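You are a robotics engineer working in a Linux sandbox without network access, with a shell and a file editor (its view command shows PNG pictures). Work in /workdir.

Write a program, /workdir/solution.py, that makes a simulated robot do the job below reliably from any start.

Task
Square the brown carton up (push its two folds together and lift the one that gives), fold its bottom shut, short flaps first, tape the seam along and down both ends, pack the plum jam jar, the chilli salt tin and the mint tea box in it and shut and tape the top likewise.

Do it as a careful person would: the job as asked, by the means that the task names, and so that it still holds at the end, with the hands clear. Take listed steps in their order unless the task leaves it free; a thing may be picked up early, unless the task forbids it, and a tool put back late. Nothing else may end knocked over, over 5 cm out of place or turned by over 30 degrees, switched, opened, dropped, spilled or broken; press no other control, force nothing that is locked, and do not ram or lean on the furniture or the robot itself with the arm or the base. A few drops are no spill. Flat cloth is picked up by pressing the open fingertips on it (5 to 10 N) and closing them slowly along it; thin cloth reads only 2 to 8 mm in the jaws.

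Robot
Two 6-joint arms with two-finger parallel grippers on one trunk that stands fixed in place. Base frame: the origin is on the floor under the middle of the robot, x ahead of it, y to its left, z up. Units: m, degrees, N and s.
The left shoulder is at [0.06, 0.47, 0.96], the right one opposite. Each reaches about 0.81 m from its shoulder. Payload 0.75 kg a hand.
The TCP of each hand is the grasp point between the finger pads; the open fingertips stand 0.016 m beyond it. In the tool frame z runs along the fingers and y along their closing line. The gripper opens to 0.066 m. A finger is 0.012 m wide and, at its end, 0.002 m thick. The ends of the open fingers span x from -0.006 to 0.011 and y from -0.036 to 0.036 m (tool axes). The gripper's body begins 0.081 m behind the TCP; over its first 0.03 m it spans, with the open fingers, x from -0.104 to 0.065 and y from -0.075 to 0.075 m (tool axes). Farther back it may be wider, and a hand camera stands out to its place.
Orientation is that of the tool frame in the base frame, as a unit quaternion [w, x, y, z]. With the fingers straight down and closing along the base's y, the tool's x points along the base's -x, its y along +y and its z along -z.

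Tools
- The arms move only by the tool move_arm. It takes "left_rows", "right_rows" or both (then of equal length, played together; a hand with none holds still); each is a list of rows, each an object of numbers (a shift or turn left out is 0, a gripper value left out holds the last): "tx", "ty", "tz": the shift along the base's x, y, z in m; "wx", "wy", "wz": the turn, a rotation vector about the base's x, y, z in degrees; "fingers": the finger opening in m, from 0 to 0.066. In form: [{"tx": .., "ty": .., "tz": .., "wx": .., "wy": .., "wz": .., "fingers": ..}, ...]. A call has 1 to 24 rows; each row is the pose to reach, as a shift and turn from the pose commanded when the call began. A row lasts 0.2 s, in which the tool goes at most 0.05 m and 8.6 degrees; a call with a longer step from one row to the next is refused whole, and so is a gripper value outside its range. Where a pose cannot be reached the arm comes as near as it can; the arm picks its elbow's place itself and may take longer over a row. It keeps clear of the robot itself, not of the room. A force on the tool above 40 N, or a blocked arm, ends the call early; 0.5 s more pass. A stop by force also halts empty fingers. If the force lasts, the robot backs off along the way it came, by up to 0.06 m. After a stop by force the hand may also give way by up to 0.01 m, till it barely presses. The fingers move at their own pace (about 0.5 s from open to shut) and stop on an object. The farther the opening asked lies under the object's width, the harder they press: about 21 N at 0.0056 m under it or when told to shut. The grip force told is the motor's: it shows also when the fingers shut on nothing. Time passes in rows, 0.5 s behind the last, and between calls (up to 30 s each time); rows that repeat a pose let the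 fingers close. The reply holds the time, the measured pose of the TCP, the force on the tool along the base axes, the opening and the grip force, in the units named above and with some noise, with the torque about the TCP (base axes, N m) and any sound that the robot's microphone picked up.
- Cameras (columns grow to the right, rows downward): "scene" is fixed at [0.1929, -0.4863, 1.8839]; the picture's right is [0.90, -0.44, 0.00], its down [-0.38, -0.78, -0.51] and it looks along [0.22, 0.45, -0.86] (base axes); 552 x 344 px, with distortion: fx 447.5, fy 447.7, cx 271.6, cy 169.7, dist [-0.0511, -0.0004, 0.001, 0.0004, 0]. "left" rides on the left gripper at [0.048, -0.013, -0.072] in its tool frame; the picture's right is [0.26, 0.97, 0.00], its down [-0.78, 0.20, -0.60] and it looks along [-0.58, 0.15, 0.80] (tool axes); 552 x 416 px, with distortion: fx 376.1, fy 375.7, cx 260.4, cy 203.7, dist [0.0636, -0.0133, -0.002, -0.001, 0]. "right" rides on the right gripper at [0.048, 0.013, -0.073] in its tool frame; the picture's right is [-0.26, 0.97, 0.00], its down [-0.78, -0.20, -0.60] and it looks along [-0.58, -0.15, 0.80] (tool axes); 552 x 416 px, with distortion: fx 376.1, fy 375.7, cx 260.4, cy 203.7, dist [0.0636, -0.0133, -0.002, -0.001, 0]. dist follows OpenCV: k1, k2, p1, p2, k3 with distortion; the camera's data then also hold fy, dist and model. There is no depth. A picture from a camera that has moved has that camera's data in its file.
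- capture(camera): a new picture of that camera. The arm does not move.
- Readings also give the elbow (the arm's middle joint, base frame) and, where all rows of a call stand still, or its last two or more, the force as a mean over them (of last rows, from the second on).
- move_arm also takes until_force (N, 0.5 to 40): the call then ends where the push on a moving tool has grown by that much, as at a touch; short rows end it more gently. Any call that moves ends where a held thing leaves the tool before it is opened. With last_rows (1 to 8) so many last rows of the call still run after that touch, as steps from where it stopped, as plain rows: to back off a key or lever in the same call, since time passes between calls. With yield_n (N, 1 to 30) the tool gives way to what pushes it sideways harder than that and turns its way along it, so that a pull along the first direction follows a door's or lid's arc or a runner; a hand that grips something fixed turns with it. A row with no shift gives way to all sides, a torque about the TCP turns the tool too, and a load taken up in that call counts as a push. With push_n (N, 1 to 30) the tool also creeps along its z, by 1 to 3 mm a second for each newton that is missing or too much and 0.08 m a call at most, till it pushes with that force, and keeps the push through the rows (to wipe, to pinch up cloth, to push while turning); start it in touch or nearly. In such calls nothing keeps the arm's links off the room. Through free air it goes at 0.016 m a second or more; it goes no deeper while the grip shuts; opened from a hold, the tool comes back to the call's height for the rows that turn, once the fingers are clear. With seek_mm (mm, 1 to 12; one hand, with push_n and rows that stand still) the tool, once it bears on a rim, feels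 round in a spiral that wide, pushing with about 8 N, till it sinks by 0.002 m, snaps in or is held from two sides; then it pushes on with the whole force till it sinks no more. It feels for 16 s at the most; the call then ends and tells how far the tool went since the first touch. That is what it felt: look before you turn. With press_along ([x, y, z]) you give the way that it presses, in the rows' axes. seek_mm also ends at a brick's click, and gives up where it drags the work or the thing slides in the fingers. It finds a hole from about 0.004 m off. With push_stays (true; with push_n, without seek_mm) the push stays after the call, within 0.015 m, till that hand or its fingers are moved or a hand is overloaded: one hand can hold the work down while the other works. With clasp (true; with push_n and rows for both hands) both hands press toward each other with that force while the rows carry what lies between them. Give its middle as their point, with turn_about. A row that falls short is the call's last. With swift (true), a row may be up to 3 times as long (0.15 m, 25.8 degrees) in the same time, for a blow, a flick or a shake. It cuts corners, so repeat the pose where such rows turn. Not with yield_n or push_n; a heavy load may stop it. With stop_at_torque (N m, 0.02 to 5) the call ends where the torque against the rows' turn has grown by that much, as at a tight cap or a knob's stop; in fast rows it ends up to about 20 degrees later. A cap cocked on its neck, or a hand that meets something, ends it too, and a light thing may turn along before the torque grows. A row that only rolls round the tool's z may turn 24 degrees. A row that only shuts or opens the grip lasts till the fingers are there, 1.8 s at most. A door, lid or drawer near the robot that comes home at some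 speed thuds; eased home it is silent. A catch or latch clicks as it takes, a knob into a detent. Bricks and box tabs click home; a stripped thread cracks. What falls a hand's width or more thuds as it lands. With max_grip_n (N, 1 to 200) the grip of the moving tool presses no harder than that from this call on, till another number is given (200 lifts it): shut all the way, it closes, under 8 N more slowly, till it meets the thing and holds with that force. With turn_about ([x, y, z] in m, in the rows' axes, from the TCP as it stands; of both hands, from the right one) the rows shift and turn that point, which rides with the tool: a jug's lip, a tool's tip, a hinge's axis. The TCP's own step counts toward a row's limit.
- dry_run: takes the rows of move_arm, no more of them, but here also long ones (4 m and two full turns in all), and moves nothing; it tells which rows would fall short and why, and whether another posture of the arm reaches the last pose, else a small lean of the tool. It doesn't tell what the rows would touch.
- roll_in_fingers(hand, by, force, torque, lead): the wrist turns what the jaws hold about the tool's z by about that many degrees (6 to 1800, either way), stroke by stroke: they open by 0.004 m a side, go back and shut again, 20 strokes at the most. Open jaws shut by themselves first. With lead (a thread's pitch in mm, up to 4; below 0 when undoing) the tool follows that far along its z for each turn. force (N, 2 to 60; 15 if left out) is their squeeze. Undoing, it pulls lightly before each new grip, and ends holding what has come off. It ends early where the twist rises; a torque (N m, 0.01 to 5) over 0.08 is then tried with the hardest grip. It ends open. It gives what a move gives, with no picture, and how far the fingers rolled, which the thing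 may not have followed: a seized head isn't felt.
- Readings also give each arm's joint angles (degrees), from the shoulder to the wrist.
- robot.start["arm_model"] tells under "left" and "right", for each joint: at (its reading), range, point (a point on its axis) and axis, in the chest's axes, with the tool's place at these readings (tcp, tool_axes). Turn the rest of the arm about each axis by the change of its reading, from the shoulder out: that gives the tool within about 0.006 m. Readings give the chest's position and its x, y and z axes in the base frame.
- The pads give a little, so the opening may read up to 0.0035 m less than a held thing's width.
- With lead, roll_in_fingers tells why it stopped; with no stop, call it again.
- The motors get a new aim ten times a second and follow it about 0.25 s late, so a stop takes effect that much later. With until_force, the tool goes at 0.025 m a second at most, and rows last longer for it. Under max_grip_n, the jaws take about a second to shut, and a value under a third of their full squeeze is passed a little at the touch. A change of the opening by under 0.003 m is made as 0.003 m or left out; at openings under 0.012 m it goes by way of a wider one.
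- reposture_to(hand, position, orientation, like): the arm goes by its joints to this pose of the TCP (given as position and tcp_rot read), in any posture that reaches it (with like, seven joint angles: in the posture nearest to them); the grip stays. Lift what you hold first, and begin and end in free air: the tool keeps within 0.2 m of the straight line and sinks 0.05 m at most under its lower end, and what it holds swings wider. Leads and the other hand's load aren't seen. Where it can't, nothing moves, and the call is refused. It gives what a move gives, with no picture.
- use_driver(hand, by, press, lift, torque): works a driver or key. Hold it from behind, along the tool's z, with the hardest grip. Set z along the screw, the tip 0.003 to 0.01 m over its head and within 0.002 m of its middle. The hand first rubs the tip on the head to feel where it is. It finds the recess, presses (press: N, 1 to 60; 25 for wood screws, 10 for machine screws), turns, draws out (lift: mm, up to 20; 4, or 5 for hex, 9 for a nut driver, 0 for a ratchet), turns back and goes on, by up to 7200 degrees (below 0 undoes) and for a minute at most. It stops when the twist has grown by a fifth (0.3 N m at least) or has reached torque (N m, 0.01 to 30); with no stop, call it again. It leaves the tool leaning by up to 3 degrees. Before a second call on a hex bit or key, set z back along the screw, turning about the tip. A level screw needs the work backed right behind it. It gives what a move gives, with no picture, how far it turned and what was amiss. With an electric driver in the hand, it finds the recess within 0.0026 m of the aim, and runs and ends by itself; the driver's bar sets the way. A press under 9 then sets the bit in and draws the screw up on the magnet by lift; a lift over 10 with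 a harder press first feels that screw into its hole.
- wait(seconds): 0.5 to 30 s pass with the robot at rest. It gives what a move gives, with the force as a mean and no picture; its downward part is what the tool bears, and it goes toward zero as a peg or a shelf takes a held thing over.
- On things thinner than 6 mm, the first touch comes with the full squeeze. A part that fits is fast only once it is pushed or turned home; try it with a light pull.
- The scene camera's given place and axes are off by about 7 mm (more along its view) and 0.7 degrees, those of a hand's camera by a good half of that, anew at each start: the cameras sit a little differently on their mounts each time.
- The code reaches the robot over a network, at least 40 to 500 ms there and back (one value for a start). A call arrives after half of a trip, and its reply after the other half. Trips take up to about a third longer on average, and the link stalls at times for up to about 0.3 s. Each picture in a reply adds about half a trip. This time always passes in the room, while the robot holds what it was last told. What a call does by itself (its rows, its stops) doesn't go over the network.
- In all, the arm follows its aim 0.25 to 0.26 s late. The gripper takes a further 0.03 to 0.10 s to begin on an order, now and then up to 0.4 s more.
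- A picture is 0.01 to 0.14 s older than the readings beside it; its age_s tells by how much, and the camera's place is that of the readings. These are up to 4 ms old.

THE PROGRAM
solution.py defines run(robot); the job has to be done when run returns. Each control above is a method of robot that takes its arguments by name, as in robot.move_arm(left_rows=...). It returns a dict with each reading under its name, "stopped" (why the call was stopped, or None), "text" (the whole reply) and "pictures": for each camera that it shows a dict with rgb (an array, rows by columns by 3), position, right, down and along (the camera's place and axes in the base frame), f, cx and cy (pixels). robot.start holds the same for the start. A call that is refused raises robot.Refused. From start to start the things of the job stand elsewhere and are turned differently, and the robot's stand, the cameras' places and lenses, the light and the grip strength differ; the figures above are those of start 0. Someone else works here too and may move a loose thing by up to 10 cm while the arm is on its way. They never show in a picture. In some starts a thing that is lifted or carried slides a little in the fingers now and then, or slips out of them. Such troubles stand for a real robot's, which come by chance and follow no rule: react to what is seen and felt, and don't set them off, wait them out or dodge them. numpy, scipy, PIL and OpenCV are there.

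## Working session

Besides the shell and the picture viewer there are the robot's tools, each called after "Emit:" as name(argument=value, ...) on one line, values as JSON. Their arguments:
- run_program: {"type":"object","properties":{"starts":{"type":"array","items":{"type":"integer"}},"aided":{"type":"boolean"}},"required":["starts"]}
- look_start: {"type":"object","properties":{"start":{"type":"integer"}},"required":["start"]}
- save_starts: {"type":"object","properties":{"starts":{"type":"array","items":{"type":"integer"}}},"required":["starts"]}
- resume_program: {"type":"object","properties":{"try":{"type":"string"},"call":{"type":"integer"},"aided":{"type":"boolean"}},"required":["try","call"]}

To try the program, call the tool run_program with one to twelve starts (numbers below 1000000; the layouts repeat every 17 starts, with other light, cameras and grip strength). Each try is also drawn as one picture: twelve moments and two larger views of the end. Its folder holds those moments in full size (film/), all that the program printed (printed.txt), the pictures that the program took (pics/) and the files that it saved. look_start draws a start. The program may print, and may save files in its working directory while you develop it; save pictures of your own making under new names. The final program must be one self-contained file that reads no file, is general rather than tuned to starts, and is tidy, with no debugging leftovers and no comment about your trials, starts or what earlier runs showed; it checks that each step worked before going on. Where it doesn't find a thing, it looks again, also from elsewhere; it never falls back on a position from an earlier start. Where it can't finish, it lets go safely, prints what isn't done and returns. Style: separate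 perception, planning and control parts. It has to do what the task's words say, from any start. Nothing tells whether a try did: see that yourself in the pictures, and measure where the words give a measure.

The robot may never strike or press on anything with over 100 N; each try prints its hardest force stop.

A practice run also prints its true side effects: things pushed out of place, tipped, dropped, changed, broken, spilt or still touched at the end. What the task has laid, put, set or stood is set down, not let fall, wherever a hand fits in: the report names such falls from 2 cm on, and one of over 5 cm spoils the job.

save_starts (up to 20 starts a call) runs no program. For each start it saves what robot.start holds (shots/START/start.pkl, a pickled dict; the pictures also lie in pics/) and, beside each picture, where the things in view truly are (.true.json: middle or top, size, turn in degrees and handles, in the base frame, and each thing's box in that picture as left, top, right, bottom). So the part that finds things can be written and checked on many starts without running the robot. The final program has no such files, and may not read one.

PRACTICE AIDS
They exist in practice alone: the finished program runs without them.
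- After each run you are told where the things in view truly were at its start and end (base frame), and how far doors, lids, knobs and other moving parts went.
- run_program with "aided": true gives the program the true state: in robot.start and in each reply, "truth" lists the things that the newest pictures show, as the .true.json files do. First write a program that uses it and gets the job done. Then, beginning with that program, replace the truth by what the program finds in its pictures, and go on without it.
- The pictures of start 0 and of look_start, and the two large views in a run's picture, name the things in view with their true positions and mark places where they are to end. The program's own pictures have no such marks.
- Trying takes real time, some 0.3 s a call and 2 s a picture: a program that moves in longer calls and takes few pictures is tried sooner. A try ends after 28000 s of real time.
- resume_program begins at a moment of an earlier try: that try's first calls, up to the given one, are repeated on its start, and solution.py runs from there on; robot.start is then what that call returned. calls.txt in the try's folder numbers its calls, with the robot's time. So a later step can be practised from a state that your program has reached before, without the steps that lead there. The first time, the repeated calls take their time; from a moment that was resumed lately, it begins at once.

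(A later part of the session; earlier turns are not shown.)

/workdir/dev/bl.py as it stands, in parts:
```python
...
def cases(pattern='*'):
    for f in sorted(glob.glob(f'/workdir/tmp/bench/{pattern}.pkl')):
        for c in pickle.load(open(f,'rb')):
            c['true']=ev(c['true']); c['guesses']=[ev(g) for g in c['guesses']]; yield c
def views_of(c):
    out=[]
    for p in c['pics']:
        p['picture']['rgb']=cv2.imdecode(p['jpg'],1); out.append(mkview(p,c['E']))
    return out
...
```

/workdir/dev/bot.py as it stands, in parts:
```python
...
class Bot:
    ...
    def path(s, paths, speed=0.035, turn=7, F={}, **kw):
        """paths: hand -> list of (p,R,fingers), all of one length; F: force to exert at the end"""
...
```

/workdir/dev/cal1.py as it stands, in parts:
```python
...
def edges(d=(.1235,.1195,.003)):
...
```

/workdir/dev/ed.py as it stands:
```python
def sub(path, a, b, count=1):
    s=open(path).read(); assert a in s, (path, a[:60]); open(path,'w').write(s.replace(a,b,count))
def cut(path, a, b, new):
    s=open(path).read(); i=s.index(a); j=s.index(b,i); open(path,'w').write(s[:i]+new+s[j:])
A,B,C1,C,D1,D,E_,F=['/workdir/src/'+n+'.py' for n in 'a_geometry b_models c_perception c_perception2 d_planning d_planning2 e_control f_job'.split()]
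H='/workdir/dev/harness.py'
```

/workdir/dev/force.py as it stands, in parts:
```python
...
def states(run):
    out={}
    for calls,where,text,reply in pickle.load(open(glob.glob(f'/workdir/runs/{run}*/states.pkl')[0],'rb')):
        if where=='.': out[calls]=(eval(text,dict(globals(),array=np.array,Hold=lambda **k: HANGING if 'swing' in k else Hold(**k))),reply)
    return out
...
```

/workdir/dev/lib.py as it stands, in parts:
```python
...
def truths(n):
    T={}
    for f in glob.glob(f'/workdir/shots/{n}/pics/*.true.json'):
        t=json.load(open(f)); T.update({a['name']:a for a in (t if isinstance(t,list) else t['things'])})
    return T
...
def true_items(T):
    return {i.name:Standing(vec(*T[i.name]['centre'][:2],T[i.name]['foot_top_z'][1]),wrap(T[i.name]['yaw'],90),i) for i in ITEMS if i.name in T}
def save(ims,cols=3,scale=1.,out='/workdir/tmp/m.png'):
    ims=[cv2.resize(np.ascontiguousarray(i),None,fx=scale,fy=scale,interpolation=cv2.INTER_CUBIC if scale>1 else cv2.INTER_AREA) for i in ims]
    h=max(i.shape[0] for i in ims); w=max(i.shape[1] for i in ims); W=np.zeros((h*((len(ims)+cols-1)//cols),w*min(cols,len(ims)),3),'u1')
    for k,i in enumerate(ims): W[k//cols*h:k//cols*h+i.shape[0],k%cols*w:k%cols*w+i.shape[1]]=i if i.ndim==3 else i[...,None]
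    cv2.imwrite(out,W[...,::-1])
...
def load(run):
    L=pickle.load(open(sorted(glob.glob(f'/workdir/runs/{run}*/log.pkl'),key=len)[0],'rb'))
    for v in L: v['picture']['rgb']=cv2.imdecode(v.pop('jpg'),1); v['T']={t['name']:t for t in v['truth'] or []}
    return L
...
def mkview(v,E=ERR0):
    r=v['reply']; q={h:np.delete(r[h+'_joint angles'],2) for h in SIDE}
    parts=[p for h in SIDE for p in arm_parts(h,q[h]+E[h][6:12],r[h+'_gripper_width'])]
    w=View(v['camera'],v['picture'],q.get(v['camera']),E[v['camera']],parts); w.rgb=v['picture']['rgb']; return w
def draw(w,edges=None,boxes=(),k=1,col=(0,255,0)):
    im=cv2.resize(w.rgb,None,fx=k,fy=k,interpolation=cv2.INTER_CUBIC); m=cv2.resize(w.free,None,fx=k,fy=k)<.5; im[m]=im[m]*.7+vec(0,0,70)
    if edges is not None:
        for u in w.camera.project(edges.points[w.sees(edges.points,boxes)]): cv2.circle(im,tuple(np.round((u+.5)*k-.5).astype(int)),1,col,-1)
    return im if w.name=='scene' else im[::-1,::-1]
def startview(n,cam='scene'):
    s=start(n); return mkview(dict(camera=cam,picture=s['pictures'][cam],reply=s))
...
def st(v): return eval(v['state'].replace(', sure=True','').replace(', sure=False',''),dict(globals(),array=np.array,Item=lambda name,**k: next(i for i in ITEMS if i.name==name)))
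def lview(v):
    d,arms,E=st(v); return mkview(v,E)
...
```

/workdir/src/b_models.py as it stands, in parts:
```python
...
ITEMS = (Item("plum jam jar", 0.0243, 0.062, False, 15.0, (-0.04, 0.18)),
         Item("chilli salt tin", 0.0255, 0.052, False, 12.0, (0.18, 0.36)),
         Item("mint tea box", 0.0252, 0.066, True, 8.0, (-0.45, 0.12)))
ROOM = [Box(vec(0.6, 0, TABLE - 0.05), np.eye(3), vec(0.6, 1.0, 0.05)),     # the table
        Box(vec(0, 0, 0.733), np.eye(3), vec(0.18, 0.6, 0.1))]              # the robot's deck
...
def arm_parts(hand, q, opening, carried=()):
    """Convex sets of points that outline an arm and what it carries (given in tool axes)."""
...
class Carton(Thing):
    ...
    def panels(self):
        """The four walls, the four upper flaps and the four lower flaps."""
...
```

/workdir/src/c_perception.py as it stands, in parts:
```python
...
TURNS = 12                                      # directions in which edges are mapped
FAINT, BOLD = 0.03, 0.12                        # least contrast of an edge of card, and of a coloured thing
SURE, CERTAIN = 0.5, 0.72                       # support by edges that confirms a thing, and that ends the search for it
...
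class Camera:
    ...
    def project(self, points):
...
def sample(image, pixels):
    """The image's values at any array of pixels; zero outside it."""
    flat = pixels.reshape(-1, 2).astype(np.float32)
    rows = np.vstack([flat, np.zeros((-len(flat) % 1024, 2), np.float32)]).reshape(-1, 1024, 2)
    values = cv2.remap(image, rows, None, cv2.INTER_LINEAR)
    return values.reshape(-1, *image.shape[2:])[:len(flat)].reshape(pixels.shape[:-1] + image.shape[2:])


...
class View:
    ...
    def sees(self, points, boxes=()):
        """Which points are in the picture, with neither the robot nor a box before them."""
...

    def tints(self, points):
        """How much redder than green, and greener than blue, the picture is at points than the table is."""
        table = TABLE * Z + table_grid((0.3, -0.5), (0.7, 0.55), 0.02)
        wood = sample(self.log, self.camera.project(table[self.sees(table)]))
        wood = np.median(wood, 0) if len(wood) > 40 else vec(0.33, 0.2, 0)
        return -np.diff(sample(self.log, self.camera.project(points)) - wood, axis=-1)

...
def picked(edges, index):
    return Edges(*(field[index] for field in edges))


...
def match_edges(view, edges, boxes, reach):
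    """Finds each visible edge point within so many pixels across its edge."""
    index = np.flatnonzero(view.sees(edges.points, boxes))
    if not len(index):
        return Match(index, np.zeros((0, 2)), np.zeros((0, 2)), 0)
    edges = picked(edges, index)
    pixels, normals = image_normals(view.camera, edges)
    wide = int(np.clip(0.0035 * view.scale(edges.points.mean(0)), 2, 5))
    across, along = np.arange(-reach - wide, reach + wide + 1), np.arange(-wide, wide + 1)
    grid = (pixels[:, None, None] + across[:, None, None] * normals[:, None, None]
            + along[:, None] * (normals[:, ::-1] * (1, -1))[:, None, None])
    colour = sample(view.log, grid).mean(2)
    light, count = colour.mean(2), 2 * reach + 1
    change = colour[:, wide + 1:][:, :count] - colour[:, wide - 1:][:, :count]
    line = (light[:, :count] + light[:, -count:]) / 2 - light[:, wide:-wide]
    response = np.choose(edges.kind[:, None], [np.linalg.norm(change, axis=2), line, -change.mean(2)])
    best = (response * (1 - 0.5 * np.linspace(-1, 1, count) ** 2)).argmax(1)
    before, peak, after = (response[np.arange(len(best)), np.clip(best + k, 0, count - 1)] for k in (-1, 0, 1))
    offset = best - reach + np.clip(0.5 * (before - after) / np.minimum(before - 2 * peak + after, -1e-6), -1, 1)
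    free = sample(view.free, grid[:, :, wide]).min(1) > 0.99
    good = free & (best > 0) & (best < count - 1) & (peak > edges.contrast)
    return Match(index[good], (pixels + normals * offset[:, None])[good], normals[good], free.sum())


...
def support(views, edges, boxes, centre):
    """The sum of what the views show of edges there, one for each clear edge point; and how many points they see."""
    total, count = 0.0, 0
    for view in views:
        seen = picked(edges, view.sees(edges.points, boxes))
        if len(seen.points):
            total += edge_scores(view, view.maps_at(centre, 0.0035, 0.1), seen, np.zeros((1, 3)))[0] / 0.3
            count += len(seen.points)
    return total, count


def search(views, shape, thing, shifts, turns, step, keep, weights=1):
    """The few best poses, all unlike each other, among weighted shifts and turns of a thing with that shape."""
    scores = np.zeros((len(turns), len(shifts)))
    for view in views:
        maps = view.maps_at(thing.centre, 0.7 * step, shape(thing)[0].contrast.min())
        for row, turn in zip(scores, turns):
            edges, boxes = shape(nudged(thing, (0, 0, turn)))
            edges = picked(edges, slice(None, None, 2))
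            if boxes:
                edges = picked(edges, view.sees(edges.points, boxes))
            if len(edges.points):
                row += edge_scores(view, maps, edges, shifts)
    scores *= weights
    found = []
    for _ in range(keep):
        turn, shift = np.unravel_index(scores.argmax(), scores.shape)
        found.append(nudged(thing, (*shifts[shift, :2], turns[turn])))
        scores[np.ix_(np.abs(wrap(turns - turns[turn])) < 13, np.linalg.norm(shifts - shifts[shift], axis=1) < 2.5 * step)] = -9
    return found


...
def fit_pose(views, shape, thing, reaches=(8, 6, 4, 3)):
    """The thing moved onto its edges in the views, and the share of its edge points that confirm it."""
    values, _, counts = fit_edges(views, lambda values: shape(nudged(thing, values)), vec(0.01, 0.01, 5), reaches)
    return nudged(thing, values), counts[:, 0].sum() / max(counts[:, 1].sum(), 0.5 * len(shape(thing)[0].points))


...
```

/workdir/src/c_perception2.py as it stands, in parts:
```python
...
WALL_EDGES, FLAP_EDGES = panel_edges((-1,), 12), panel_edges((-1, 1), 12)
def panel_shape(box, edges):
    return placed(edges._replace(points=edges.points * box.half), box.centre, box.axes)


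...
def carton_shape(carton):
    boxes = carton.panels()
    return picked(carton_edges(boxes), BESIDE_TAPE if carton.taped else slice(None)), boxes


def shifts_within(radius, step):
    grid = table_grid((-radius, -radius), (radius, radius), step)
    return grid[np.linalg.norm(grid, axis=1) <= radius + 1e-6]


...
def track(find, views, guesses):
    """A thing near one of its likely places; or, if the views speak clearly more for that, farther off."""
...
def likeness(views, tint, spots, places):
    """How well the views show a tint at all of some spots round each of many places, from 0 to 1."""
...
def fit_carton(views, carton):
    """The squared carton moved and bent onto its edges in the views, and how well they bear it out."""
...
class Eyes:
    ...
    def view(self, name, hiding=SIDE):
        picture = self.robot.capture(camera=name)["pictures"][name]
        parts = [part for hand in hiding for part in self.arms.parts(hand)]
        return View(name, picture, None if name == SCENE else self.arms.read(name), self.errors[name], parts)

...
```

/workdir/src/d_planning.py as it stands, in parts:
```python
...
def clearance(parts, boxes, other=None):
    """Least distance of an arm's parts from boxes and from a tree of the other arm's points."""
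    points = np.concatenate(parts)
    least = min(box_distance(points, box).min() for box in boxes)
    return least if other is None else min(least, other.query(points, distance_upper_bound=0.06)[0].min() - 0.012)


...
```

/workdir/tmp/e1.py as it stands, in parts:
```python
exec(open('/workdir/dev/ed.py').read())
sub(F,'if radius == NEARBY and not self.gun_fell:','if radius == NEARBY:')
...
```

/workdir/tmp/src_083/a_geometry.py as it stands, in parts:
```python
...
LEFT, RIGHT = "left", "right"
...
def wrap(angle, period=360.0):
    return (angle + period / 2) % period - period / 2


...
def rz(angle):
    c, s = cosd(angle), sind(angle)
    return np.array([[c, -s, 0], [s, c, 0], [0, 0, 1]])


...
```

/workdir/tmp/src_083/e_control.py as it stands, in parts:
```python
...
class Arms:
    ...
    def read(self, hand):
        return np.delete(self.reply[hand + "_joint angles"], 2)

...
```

View /workdir/tmp/m.png

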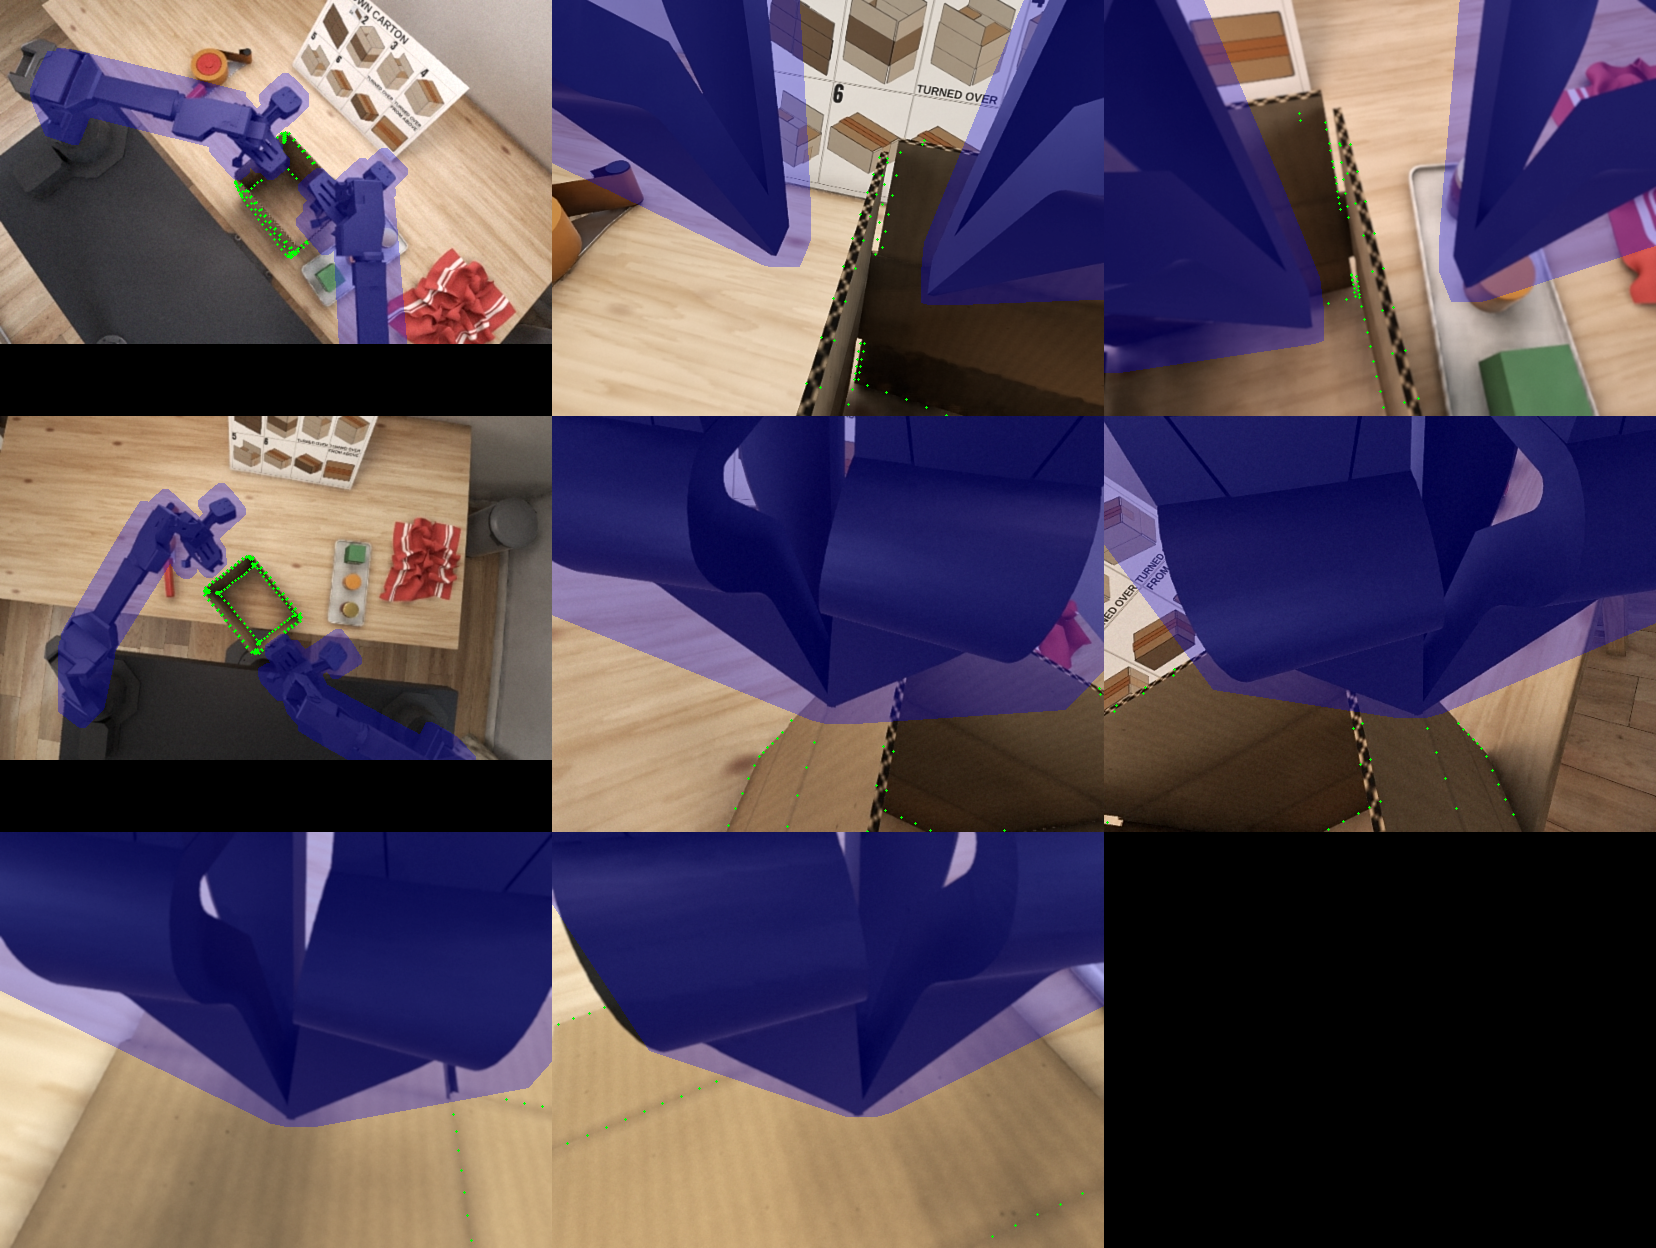

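```bash
cd /workdir && cat dev/bench.py dev/bl.py; sed -n 164,172p src/c_perception.py; OMP_NUM_THREADS=1 python dev/mkbench.py 088 | tail -2; ls tmp/bench | wc -l
```

```text
exec(open('/workdir/dev/bl.py').read())
from multiprocessing import Pool
cv2.setNumThreads(1)
mode,every=sys.argv[1],int(sys.argv[2])
def look(V,guesses):
    f,s=track(find_carton,V,guesses); return f,s,s
def work(run):
    rng=np.random.default_rng(2); out=[]
    for k,c in enumerate(cases(run)):
        t=c['true']
        if t is None or k%every: continue
        V=views_of(c); G=c['guesses']; t0=time.process_time()
        if mode=='moved':
            d=rz(rng.uniform(0,360))@X*rng.uniform(.03,.1); a=rng.uniform(-20,20); G=[nudged(g,(d[0],d[1],a)) for g in G]
        f,s,s0=look(V,G); same=f.attitude==t.attitude
        e=(f.centre-t.centre)[:2]*1000; dy=wrap(f.yaw-t.yaw); ds=f.shear-t.shear if same and f.attitude!='flat' else 0
        df=np.abs(np.subtract(f.upper,t.upper)).max() if same and f.attitude!='flat' else 0
        bad=not same or np.linalg.norm(e)>12 or abs(dy)>6 or abs(ds)>8
        out.append((bad,s>SURE,df>20,time.process_time()-t0))
        if bad or s<=SURE or df>20: print(run,c['n'],c['where'][-32:],len(V),'%.2f %.2f'%(s0,s),show(f),'| true',show(t),'WRONG' if bad and s>SURE else '',flush=True)
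    return out
runs=sorted({os.path.basename(f)[:-4] for a in sys.argv[3:] for f in glob.glob(f'/workdir/tmp/bench/{a}*.pkl')})
with Pool(2) as p: R=np.array(sum(p.map(work,runs,1),[]),float)
print(len(R),'wrong',(R[:,0]*R[:,1]).sum(),'unsure',(1-R[:,1]).sum(),'flaps',R[:,2].sum(),'cpu',R[:,3].mean())
exec(open('/workdir/dev/lib.py').read())
src=open('/workdir/dev/harness.py').read(); exec(src[src.index('def mm'):src.index('class Rec')])
ev=lambda s: eval(s,dict(globals(),array=np.array))
def cases(pattern='*'):
    for f in sorted(glob.glob(f'/workdir/tmp/bench/{pattern}.pkl')):
        for c in pickle.load(open(f,'rb')):
            c['true']=ev(c['true']); c['guesses']=[ev(g) for g in c['guesses']]; yield c
def views_of(c):
    out=[]
    for p in c['pics']:
        p['picture']['rgb']=cv2.imdecode(p['jpg'],1); out.append(mkview(p,c['E']))
    return out
def silhouette(view,boxes):
    m=np.zeros(view.free.shape,np.uint8)
    for b in boxes:
        P=b.centre+box_outline(-b.half,b.half,0.02)@b.axes.T
        P=P[(P-view.camera.position)@view.camera.axes[:,2]>0.015]
        if len(P)>2: cv2.fillConvexPoly(m,cv2.convexHull(np.clip(view.camera.project(P),-3000,3000).astype(np.int32)),1)
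    return m


def image_normals(camera, edges):
    """Pixels of the edge points, and the unit vectors to the left of the edges there."""
    pixels = camera.project(edges.points)
    along = camera.project(edges.points + 0.001 * edges.along) - pixels
    along /= np.linalg.norm(along, axis=-1, keepdims=True) + 1e-9
    return pixels, along[..., ::-1] * (1, -1)

088_start170 32 30 | 088_start171 36 34 | 088_start172 35 31 | 088_start173 34 28 | 088_start176 34 31 | 088_start177 34 31 | 088_start179 35 31 | 088_start180 32 29 | 088_start184 8 8 | 088_start185 34 31 | 088_start201 18 17 | 088_start204 32 29 | 36
```

```bash
cd /workdir && cat > /tmp/e.py <<'E'
exec(open('dev/ed.py').read())
sub(C1,'''    def tints(self, points):''','''    def shows(self, edges, boxes):
        """Which edge points are to be seen, and not end-on."""
        ray = edges.points - self.camera.position
        return self.sees(edges.points, boxes) & (np.abs((ray * edges.along).sum(1)) < END_ON * np.linalg.norm(ray, axis=1))

    def tints(self, points):''')
sub(C1,"index = np.flatnonzero(view.sees(edges.points, boxes))","index = np.flatnonzero(view.shows(edges, boxes))")
sub(C1,"seen = picked(edges, view.sees(edges.points, boxes))","seen = picked(edges, view.shows(edges, boxes))")
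sub(C1,"edges = picked(edges, view.sees(edges.points, boxes))\n            if len","edges = picked(edges, view.shows(edges, boxes))\n            if len")
sub(C1,"FAINT, BOLD =","END_ON = 0.9\nFAINT, BOLD =")
E
python /tmp/e.py; cat > /tmp/a.py <<'E'
exec(open('/workdir/dev/bl.py').read())
from multiprocessing import Pool
cv2.setNumThreads(1)
def work(run):
    global END_ON
    out=[]
    for k,c in enumerate(cases(run)):
        t=c['true']
        if t is None or t.attitude=='flat' or k%2: continue
        V=views_of(c); row=[]
        t=replace(t,taped=c['guesses'][0].taped,play=(0,0,0,0))
        for END_ON in (1.1,.97,.93,.88,.8):
            f,s=fit_carton(V,t); row.append((s,np.linalg.norm((f.centre-t.centre)[:2])*1000,abs(wrap(f.yaw-t.yaw))))
        out.append(row)
    return out
runs=sorted({os.path.basename(f)[:-4] for f in glob.glob('/workdir/tmp/bench/08[48]*.pkl')})
with Pool(2) as p: R=np.array(sum(p.map(work,runs,1),[]),float)
print(R.shape); print(np.percentile(R[...,0],(0,1,3,10,50,90),axis=0).T); print(np.percentile(R[...,1],(50,90,100),axis=0).T,np.percentile(R[...,2],(50,90,100),axis=0).T)
E
OMP_NUM_THREADS=1 timeout 570 python /tmp/a.py
```

```text
(143, 5, 3)
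[[0.336 0.349 0.53  0.633 0.762 0.923]
 [0.522 0.534 0.595 0.658 0.775 0.96 ]
 [0.522 0.534 0.59  0.645 0.779 0.972]
 [0.502 0.526 0.561 0.62  0.781 0.99 ]
 [0.489 0.524 0.544 0.603 0.765 0.957]]
[[5.108 7.003 8.609]
 [4.971 7.227 9.284]
 [5.14  7.465 9.482]
 [5.214 7.509 9.911]
 [5.158 7.464 8.658]] [[0.361 0.956 2.321]
 [0.404 0.873 2.441]
 [0.416 1.007 2.38 ]
 [0.421 1.01  2.49 ]
 [0.44  1.055 2.563]]
```

```bash
cd /workdir && python - <<'E'
exec(open('dev/ed.py').read())
sub(C1,"END_ON = 0.9\n","")
sub(C1,"< END_ON * np","< 0.96 * np")
E
for r in 088_start172 088_start179 084_start181; do grep -B4 "TROUBLE spread" runs/$r/dev.txt | grep "= carton" | cut -c1-170; done; grep -A3 "spread_flaps shift" runs/088_start172/dev.txt | cut -c1-170 | head
```

```text
  = carton pics 89.. shares [0.71, 0.71, 0.7] cpu 1.1 found [379 22 790] -38.4 upr 1 [-2 -22 -20 -23] true None 
  = carton pics 89.. shares [0.71, 0.71, 0.71] cpu 1.2 found [376 24 790] -37.2 upr 0 [-26 -1 -19 -26] true None 
  = carton pics 89.. shares [0.63, 0.63, 0.58] cpu 1.7 found [382 17 790] -41.2 upr -3 [-24 -24 -1 -26] true None 
   277 spread_flaps shift n2 L lack[-2 3 5] F[1 -1 -2] w0 R lack[-1 2 0] F[0 2 -3] w0   
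   278 approach travel n8 R lack[1 -2 -2] F[0 1 0] w0   
   279 approach travel n10 L lack[-1 2 1] F[0 -0 1] w0   
  = carton pics 86.. shares [0.85] cpu 0.9 found [385 16 790] -39.9 upr 1 [-26 -25 1 1] true [387 12 790] -40.1 upr 0 [-25 -23 1 1] 
--
   286 spread_flaps shift n2 L lack[0 3 1] F[0 -0 -2] w0 R lack[2 -2 1] F[0 0 -2] w0   
   287 spread_flaps step_aside n21 L lack[-1 1 0] F[1 0 0] w0 R lack[0 1 1] F[3 -1 1] w0   
  = carton pics 89.. shares [0.71, 0.71, 0.7] cpu 1.1 found [379 22 790] -38.4 upr 1 [-2 -22 -20 -23] true None 
TROUBLE spread_flaps the top flaps do not stay spread
--
```

```bash
cd /workdir && cat > /tmp/a.py <<'E'
exec(open('dev/lib.py').read())
ims=[]
for run in ('088_start172','088_start179','084_start181'):
    L=load(run); V=[lview(L[89])]; G=st(L[89])[0]['cartons']
    c,s=track(find_carton,V,G); print(run,np.round(c.upper),round(s,2))
    u=V[0].camera.project(c.centre[None])[0].astype(int)*4
    for e in (None,carton_shape(c)):
        im=draw(V[0],*(e or ()),k=4); ims.append(im[max(0,u[1]-260):u[1]+260,max(0,u[0]-260):u[0]+260])
    for wall in range(4):
        row=[]
        for a in range(-44,9,4):
            o=replace(c,upper=tuple(a if k==wall else x for k,x in enumerate(c.upper))); b=o.panels()
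            t,n=support(V,panel_shape(b[4+wall],FLAP_EDGES),b,o.centre); row.append(f'{t:.0f}/{n}')
        print('  ',wall,*row)
save(ims[::2]+ims[1::2],3)
E
OMP_NUM_THREADS=1 python /tmp/a.py
```

```text
088_start172 [-27. -22. -20. -24.] 0.73
   0 -6/42 -9/42 -11/42 11/42 31/42 26/42 4/42 -18/35 -16/30 5/30 20/24 13/30 -2/30 -1/34
   1 3/42 1/42 -1/42 2/42 11/42 26/42 33/42 23/42 -3/42 -7/42 -5/42 -4/42 -5/42 -7/30
   2 5/42 4/42 -3/42 -7/42 -7/42 7/34 21/30 12/30 6/30 12/30 1/30 -9/30 -6/30 -5/42
   3 4/42 3/42 0/42 8/42 25/42 36/42 38/42 27/42 8/42 1/42 2/42 8/42 6/37 -6/30
088_start179 [-26. -23. -19. -25.] 0.69
   0 -6/36 -7/36 -2/36 14/36 26/36 29/36 27/36 16/36 -2/36 -8/36 -7/36 -5/31 -8/24 -7/24
   1 -2/36 -3/36 -6/36 -9/36 1/36 21/36 21/36 -3/24 -19/24 -6/24 16/24 18/24 -1/24 -12/24
   2 3/42 3/42 1/42 -0/42 4/42 20/42 35/42 30/42 5/42 -14/30 -8/30 3/27 13/24 20/27
   3 -6/42 -9/42 -7/42 14/42 36/42 39/42 36/42 8/42 -7/42 -14/30 -11/30 5/28 17/24 16/25
084_start181 [-24. -24. -20. -26.] 0.63
   0 -2/42 -8/42 -9/42 7/42 19/42 22/39 8/30 -5/24 10/24 18/24 9/24 -9/24 -5/30 6/42
   1 5/42 7/42 12/42 21/42 30/42 37/42 37/42 31/42 21/42 2/42 2/42 4/42 3/42 -6/29
   2 -1/42 -0/42 -2/42 -8/42 -7/42 7/42 21/42 24/35 4/30 -8/30 12/30 18/30 3/30 -12/30
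   3 -8/42 -4/42 12/42 38/42 46/42 47/42 37/42 15/42 -2/42 -2/42 -4/42 -12/30 -4/30 14/30
```

```bash
cd /workdir && cat > /tmp/a.py <<'E'
exec(open('dev/lib.py').read())
L=load('088_start173'); ims=[]
spots=np.array([rz(turn) @ X * 0.018 for turn in range(0, 360, 30)])
I={}
for v in L[:20]: I.update(true_items(v['T']))
for i in (16,93,95):
    w=lview(L[i]); 
    for n,t in I.items():
        f,s=fit_pose([w],top_shape,t,(14,10,6,4)); print(i,n,f.centre,round(s,2),w.sees(f.centre+spots).sum(),np.median(w.tints(f.centre+spots),0),[round(likeness([w],it.tint,spots,f.centre[None])[0],2) for it in ITEMS])
    if w.name=='scene':
        u=w.camera.project(I['chilli salt tin'].centre[None])[0].astype(int)*4; im=draw(w,k=4); ims.append(im[max(0,u[1]-210):u[1]+210,max(0,u[0]-276):u[0]+276])
    else: ims.append(draw(w))
save(ims,3)
E
OMP_NUM_THREADS=1 python /tmp/a.py; grep -A12 "^> 227 .*turn_over/centre" runs/088_start173/dev.txt | cut -c1-130 | head -5;  grep -B8 "TROUBLE turn_over" runs/088_start173/dev.txt | cut -c1-170
```

```text
16 plum jam jar [ 0.249 -0.259  0.806] 0.91 12 [-0.     0.283] [np.float64(0.93), np.float64(0.24), np.float64(0.1)]
16 chilli salt tin [ 0.338 -0.257  0.796] 0.84 12 [0.014 0.393] [np.float64(0.76), np.float64(0.21), np.float64(0.08)]
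16 mint tea box [ 0.426 -0.258  0.81 ] 0.67 12 [-0.436  0.134] [np.float64(0.0), np.float64(0.0), np.float64(1.0)]
93 plum jam jar [ 0.255 -0.26   0.806] 0.0 0 [-0.086 -0.165] [np.float64(0.0), np.float64(0.0), np.float64(0.0)]
93 chilli salt tin [ 0.341 -0.26   0.796] 0.84 12 [0.103 0.392] [np.float64(0.42), np.float64(0.65), np.float64(0.03)]
93 mint tea box [ 0.429 -0.26   0.81 ] 1.0 12 [-0.382  0.158] [np.float64(0.0), np.float64(0.0), np.float64(0.95)]
95 plum jam jar [ 0.252 -0.26   0.806] 0.72 12 [-0.282 -0.085] [np.float64(0.14), np.float64(0.0), np.float64(0.29)]
95 chilli salt tin [ 0.341 -0.261  0.796] 0.38 6 [-0.247 -0.228] [np.float64(0.54), np.float64(0.02), np.float64(0.21)]
95 mint tea box [ 0.435 -0.26   0.81 ] 0.0 0 [-0.312 -0.411] [np.float64(0.0), np.float64(0.0), np.float64(0.0)]
> 227 t=395 turn_over/centre_carton pic 77
   228 turn_over step_aside n16 L lack[-2 -0 -1] F[2 -1 2] w66 R lack[0 -1 -2] F[2 -0 2] w66  | [389 41 864] -48.0 bot 0 [94 ? 91 
   230 turn_over travel n21 L lack[0 -1 1] F[-7 1 -2] w66  | [389 42 864] -48.0 bot 0 [94 94 91 90] 
   231 turn_over travel n7 L lack[1 -2 -1] F[-7 3 -1] w66   
  = carton pics 77.. shares [0.83] cpu 0.9 found [383 41 864] -48.7 bot -1 [90 90 90 90] true [389 42 864] -48.0 bot 0 [94 94 91 9
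   245 turn_over follow n4 L lack[3 4 7] F[0 4 -0] w66 R lack[-1 -3 -2] F[-1 -2 -0] w0  | [362 34 894] -27.6 lyi 0 [93 93 90 90] 
   246 turn_over follow n5 L lack[4 3 8] F[-0 4 1] w66 R lack[-1 -2 -1] F[-1 -2 1] w0  | [362 33 886] -27.3 lyi 0 [93 93 90 90] 
   247 turn_over follow n5 L lack[5 4 8] F[-1 4 2] w66 R lack[-1 -2 -0] F[-1 -2 1] w0  | [363 32 879] -27.3 lyi 0 [93 93 90 90] 
   248 turn_over follow n6 L lack[4 3 8] F[-3 4 2] w66 R lack[-0 -2 -0] F[-2 -1 0] w0  | [364 30 869] -27.6 upr -0 [0 -0 ? 1] 
   249 turn_over follow n5 L lack[5 4 8] F[3 2 0] w66 R lack[-0 -1 0] F[-2 -2 1] w0  | [366 30 839] -28.1 upr -0 [0 -0 ? 1] 
   250 turn_over follow n7 L lack[6 3 8] F[-4 7 2] w66 R lack[-4 2 -2] F[-4 -5 1] w0  | [387 16 811] -40.3 upr -0 [0 -0 ? 1] 
   251 turn_over follow n3 L lack[5 4 6] F[7 2 -1] w66 R lack[-3 1 -1] F[-3 -5 1] w0  | [386 18 793] -40.3 upr -0 [-0 0 ? 1] 
   252 turn_over follow n3 L lack[0 0 0] F[4 -1 -1] w66 R lack[0 0 0] F[0 0 1] w0  | [385 20 790] -41.0 upr -0 [0 -0 ? 1] !stopped in row 3 (right hand): the force on the
TROUBLE turn_over a move was cut short: stopped in row 3 (right hand): the force on the tool passed its limit at 40 N (the readings are from after the stop); the commande
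```

View /workdir/tmp/m.png

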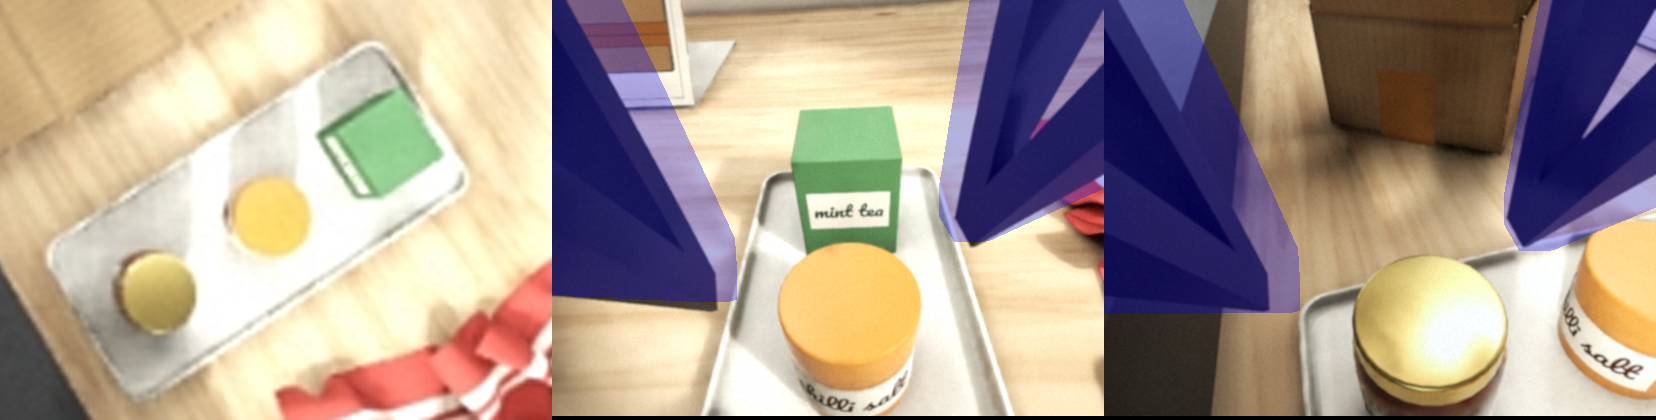

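```bash
cd /workdir && cat > /tmp/a.py <<'E'
exec(open('dev/lib.py').read())
spots=np.array([rz(turn) @ X * r for turn in range(0, 360, 30) for r in (0.008,0.017)])
def feats(w,I):
    out=[]
    for n in ('plum jam jar','chilli salt tin'):
        if n not in I: return
        g=search([w],top_shape,I[n],shifts_within(.03,.004),np.zeros(1),.004,1)[0]
        f,s=fit_pose([w],top_shape,g,(14,10,6,4))
        if s<.6 or not w.sees(f.centre+spots).all(): return
        c=sample(w.log,w.camera.project(f.centre+spots))
        out.append((*np.median(w.tints(f.centre+spots),0),np.median(c[:,0]),c.mean(1).std()))
    return np.subtract(out[1],out[0])
R=[]
for d in sorted(glob.glob('shots/*')):
    n=int(d.split('/')[1]); r=feats(startview(n),true_items(truths(n)))
    if r is not None: R.append((n,*r))
for d in sorted(glob.glob('runs/08[348]_start*')):
    L=load(d.split('/')[-1]); I={}
    for v in L[:20]: I.update(true_items(v['T']))
    r=feats(mkview(L[0]),I)
    if r is not None: R.append((int(d.split('start')[1]),*r))
R=np.array(R); print(len(R)); R=np.c_[R,R[:,1]+R[:,2],R[:,1]+.3*R[:,2]+.2*R[:,3]]
print(np.percentile(R[:,1:],(0,2,10,50,90,100),axis=0)); print(R[np.argsort(R[:,5])[:4]]); print(R[np.argsort(R[:,1])[:4]])
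E
OMP_NUM_THREADS=1 python /tmp/a.py
```

```text
62
[[ 0.012  0.051 -0.218 -0.168  0.107  0.097]
 [ 0.143  0.058 -0.195 -0.161  0.242  0.204]
 [ 0.189  0.112 -0.137 -0.134  0.313  0.247]
 [ 0.227  0.173  0.059 -0.06   0.394  0.291]
 [ 0.263  0.217  0.486 -0.002  0.465  0.375]
 [ 0.307  0.285  0.64   0.013  0.529  0.422]]
[[173.      0.012   0.095   0.282  -0.111   0.107   0.097]
 [248.      0.189   0.051   0.301  -0.107   0.24    0.264]
 [175.      0.187   0.061  -0.026  -0.094   0.248   0.2  ]
 [  5.      0.209   0.057  -0.037  -0.08    0.266   0.219]]
[[173.      0.012   0.095   0.282  -0.111   0.107   0.097]
 [215.      0.139   0.184   0.64   -0.036   0.324   0.322]
 [220.      0.158   0.165   0.491  -0.06    0.323   0.306]
 [  7.      0.173   0.181   0.448  -0.076   0.354   0.317]]
```

```bash
cd /workdir && sed -n 28,64p src/b_models.py; sed -n 106,120p src/b_models.py; sed -n 117,143p src/d_planning2.py; sed -n 279,316p src/d_planning2.py; sed -n 1,21p src/d_planning.py | grep -v "^#\|^$"
```

```text
def finger_points():
    """Outline of one finger from its inner face, in tool axes."""
    return np.array([(x, y, z)
                     for z in np.arange(TIP, -0.079, -0.0078)
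                     for x in np.linspace(np.interp(-z, [-TIP, 0.05], [-0.003, -0.028]),
                                          np.interp(-z, [-TIP, 0.035, 0.045], [0.006, 0.018, 0.028]), 3)
                     for y in (np.interp(-z, [-TIP, 0.05], [0, 0.005]),
                               np.interp(-z, [-TIP, 0.028, 0.045], [0.002, 0.022, 0.026]))])


FINGER = finger_points()
HAND_PARTS = [box_outline(vec(*low), vec(*high), 0.014) for low, high in (
    ((-0.020, -0.078, -0.100), (0.020, 0.078, -0.078)),     # rail
    ((0.045, -0.034, -0.094), (0.066, 0.034, -0.072)),      # camera
    ((-0.120, -0.025, -0.143), (-0.065, 0.025, -0.098)),    # outrigger
    ((-0.065, -0.020, -0.110), (0.045, 0.020, -0.090)),     # bracket
    ((-0.030, -0.032, -0.215), (0.030, 0.032, -0.100)))]    # wrist
LINK = box_outline(vec(-0.03, -0.035, 0), vec(0.03, 0.035, 0.3), 0.03)

# The gun's axes: origin in the roller, x from the handle to the roller, y towards the roll.
GUN_ROLL, GUN_MIDDLE = vec(-0.105, 0.06, 0), vec(-0.14, 0.05, 0)
GUN_BOXES = [Box(GUN_ROLL, np.eye(3), vec(0.048, 0.048, 0.029)),
             Box(vec(-0.23, 0.0335, 0), np.eye(3), vec(0.065, 0.012, 0.017)),
             Box(vec(-0.025, 0.008, 0), np.eye(3), vec(0.036, 0.018, 0.029))]
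GUN_PARTS = [box_outline(box.centre - box.half, box.centre + box.half, 0.014) for box in GUN_BOXES]


def arm_parts(hand, q, opening, carried=()):
    """Convex sets of points that outline an arm and what it carries (given in tool axes)."""
    p, R, joints, axes = chain(hand, q)
    finger = FINGER + opening / 2 * Y
    parts = [p + part @ R.T for part in (finger, finger * (1, -1, 1), *HAND_PARTS, *carried)]
    for start, end in ((joints[2], joints[3]), (joints[1], joints[2])):
        parts.append(start + LINK @ frame(end - start, np.cross(axes[1], end - start)).T)
    return parts



@dataclass(frozen=True)
class Standing(Thing):
    """One of the things to pack, from the middle of its top."""
    item: Item = None

    def boxes(self):
        half = vec(self.item.half, self.item.half, self.item.height / 2)
        return [Box(self.centre - half[2] * Z, self.axes, half)]


FAR, NEAR, INNER, OUTER = range(4)      # the walls at +y, -y, -x and +x of a standing carton
SHUT = (90, 90, 90, 90)




def clasping(middle, yaw, turned, slope, gap):
    """The hands on the end walls: the open left one turns the carton, the right one's tips are the pivot."""
    axes, up = rz(yaw), ry(-turned) @ Z
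    fingers = -(cosd(slope) * Y + sind(slope) * up)
    left = axes @ frame(fingers, np.cross(fingers, ry(-turned) @ X))
    right = axes @ frame(cosd(48) * Y - sind(48) * ry(-20) @ Z, ry(-20) @ Z) @ rz(-90)
    return {LEFT: at_tip(middle + axes @ Y * (0.109 + gap + 0.004 * abs(sind(slope))), left, OPEN),
            RIGHT: at_tip(middle - axes @ Y * (0.111 + gap), right)}


def turning_over(carton):
    """(middle, yaw, turned, slope) at each stage of turning the clasped carton over and setting it down."""
    here, there, end = carton.centre * (1, 1, 0), vec(0.365, 0.03, 0), PACKING.centre * (1, 1, 0)
    stages = [(here + 0.85 * Z, carton.yaw, 0, 30), (here + 0.862 * Z, carton.yaw, 0, 28), (there + 0.875 * Z, -28, 0, 10)]
    stages += [(there + height * Z, -28, turned, slope) for turned, slope, height in (
        (20, 5, 0.895), (45, 0, 0.9), (70, 0, 0.9), (90, 0, 0.9), (112, 0, 0.895), (135, 0, 0.89), (160, -3, 0.88),
        (180, -6, 0.85))]
    return stages + [(end + 0.825 * Z, PACKING.yaw, 180, -17), (end + 0.805 * Z, PACKING.yaw, 180, -22)]


# ---- Folding flaps ----

SHORT_FLAP, LONG_FLAP = {LEFT: FAR, RIGHT: NEAR}, {LEFT: INNER, RIGHT: OUTER}


def share_slots(things):
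    """The farther off a thing stands, the more the hand leans to reach it, and the farther is its slot."""
    order = sorted(things, key=lambda thing: np.linalg.norm(thing.centre - shoulder(RIGHT)))
    return {thing.item: slot for thing, slot in zip(order, SLOTS)}


def thing_grasp(thing, tilt, others):
    """The right hand round a thing's top, turned so that the fingers miss its neighbours."""
    def pose(yaw):
        return reachable(RIGHT, Pose(thing.centre - GRIP_DEPTH * Z, rz(yaw) @ ry(-tilt) @ DOWN, OPEN))

    def merit(yaw):
        room = clearance(arm_parts(RIGHT, postures(RIGHT, pose(yaw))[0], OPEN)[:-2], ROOM[1:] + others)
        return min(room, 0.012) - abs(yaw - 10) * 1e-5

    yaw = max(wrap(thing.yaw, 90) + vec(-90, 0, 90) if thing.item.square else range(-60, 91, 15), key=merit)
    return Grasp(replace(thing, yaw=yaw), pose(yaw))


def setting(grasp, place):
    """The pose in which the hand stands the grasped thing at a place."""
    turn = rz(place.yaw - grasp.thing.yaw)
    return Pose(place.centre + turn @ (grasp.pose.p - grasp.thing.centre), turn @ grasp.pose.R, 0.0)


def drawn_back(pose, height):
    """The hand raised, and backed the way it leans, so that its camera sees what it was at."""
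    return shifted(pose, height * (Z - 0.8 * pose.R[:, 2] * (1, 1, 0)))


def thing_load(thing, grasp):
    box, = thing.boxes()
    outline = box.centre + box_outline(-box.half, box.half, 0.014) @ box.axes.T
    return Load(1.0, 0.02 * Z, TIP * Z, [(outline - grasp.p) @ grasp.R])


def in_slot(carton, item, slot):
    return Standing(vec(*carton.point(0, slot.along, 0)[:2], slot.floor + item.height), carton.yaw + 90, item)
REACH = 0.598                                   # of the wrist from the shoulder, short of a straight arm
PARKED = vec(-45, -20, 112, 0, 88, -20)         # clear of the scene camera's view of the table
ASIDE = vec(0, -20, 112, 0, 88, 0)              # clear of its view of the carton
CLUTTER = Box(vec(0.5, 0, 0.78), np.eye(3), vec(0.3, 0.6, 0.04))      # whatever lies about at first
WORK = Carton(vec(0.378, 0.045, MIDDLE_HEIGHT["bottom up"]), -47, "bottom up")
PACKING = Carton(vec(0.385, 0.018, MIDDLE_HEIGHT["upright"]), -40, "upright", lower=SHUT)
PLACES = {"bottom up": WORK, "upright": PACKING}
SQUARING_X = 0.476                              # where the flat carton leaves the left hand room before the deck
GUN_REST = Gun(vec(0.56, 0.42, GUN_HEIGHT), 8)
Load = namedtuple("Load", "weight centre contact parts")        # in tool axes
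NO_LOAD = Load(0.0, 0 * Z, TIP * Z, ())
Body = namedtuple("Body", "q opening load")
```

```bash
cd /workdir && cat > /tmp/a.py <<'E'
exec(open('dev/lib.py').read())
for run in ('088_start173','088_start170','088_start176'):
    S=pickle.load(open(f'runs/{run}/states.pkl','rb'))
    k=max(i for i,s in enumerate(S) if s[1]=='turn_over/centre_carton' and s[0]<252); n=0
    for s in S[k:]:
        if s[1]=='.':
            d,arms,E=st(dict(state=s[2])); r=s[3]; q=np.delete(r['right_joint angles'],2)+E[RIGHT][6:12]
            P=arm_parts(RIGHT,q,r['right_gripper_width'])
            if run.endswith('173') and s[0]>=249 or 19<=n<=22: print(run,s[0],np.round(q),'deck',[round(1000*clearance([p],ROOM[1:])) for p in P],'table',[round(1000*clearance([p],ROOM[:1])) for p in P][-3:],r['right_contact_force'],r['right_ft_torque'])
            n+=1
            if n>23 or (run.endswith('173') and s[0]>=252): break
E
OMP_NUM_THREADS=1 python /tmp/a.py
```

```text
088_start173 249 [ 65.  16. 125.  76. -17.   3.] deck [95, 79, 60, 44, 160, 73, 79, 148, 113] table [160, 241, 206] [-1.6, -2.5, 1.0] [-0.04, 0.07, 0.08]
088_start173 250 [ 69.  22. 121.  88. -27.   5.] deck [81, 61, 33, 27, 131, 52, 56, 126, 111] table [137, 219, 204] [-3.6, -5.4, 1.3] [-0.03, 0.09, 0.04]
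088_start173 251 [ 69.  25. 121.  82. -28.  11.] deck [69, 53, 27, 13, 118, 38, 41, 107, 109] table [117, 200, 202] [-3.2, -5.2, 1.0] [-0.04, 0.1, 0.04]
088_start173 252 [ 70.  25. 121.  81. -28.  13.] deck [67, 51, 25, 11, 116, 37, 40, 108, 109] table [118, 201, 202] [0.2, 0.4, 1.0] [0.01, -0.06, 0.01]
088_start170 256 [ 73.  -5. 123. 127. -38. -39.] deck [168, 160, 149, 156, 236, 185, 189, 263, 124] table [282, 356, 217] [0.3, -0.9, -2.0] [0.03, 0.0, -0.01]
088_start170 261 [ -0. -20. 112.  -0.  88.  -0.] deck [241, 241, 319, 300, 375, 323, 337, 394, 122] table [413, 483, 215] [-0.3, 0.9, -1.8] [0.03, -0.06, 0.02]
088_start170 262 [ -0. -20. 112.  -0.  88.  -0.] deck [242, 242, 320, 300, 376, 323, 337, 395, 122] table [414, 484, 215] [-0.2, -0.2, -1.1] [-0.01, 0.0, -0.02]
088_start170 263 [ 58.  28.  68.  -0.  83. 100.] deck [178, 177, 219, 211, 285, 237, 248, 314, 108] table [319, 389, 201] [-2.4, -4.1, -1.0] [-0.05, 0.0, 0.07]Traceback (most recent call last):
  File "/tmp/a.py", line 4, in <module>
    k=max(i for i,s in enumerate(S) if s[1]=='turn_over/centre_carton' and s[0]<252); n=0
ValueError: max() iterable argument is empty
```

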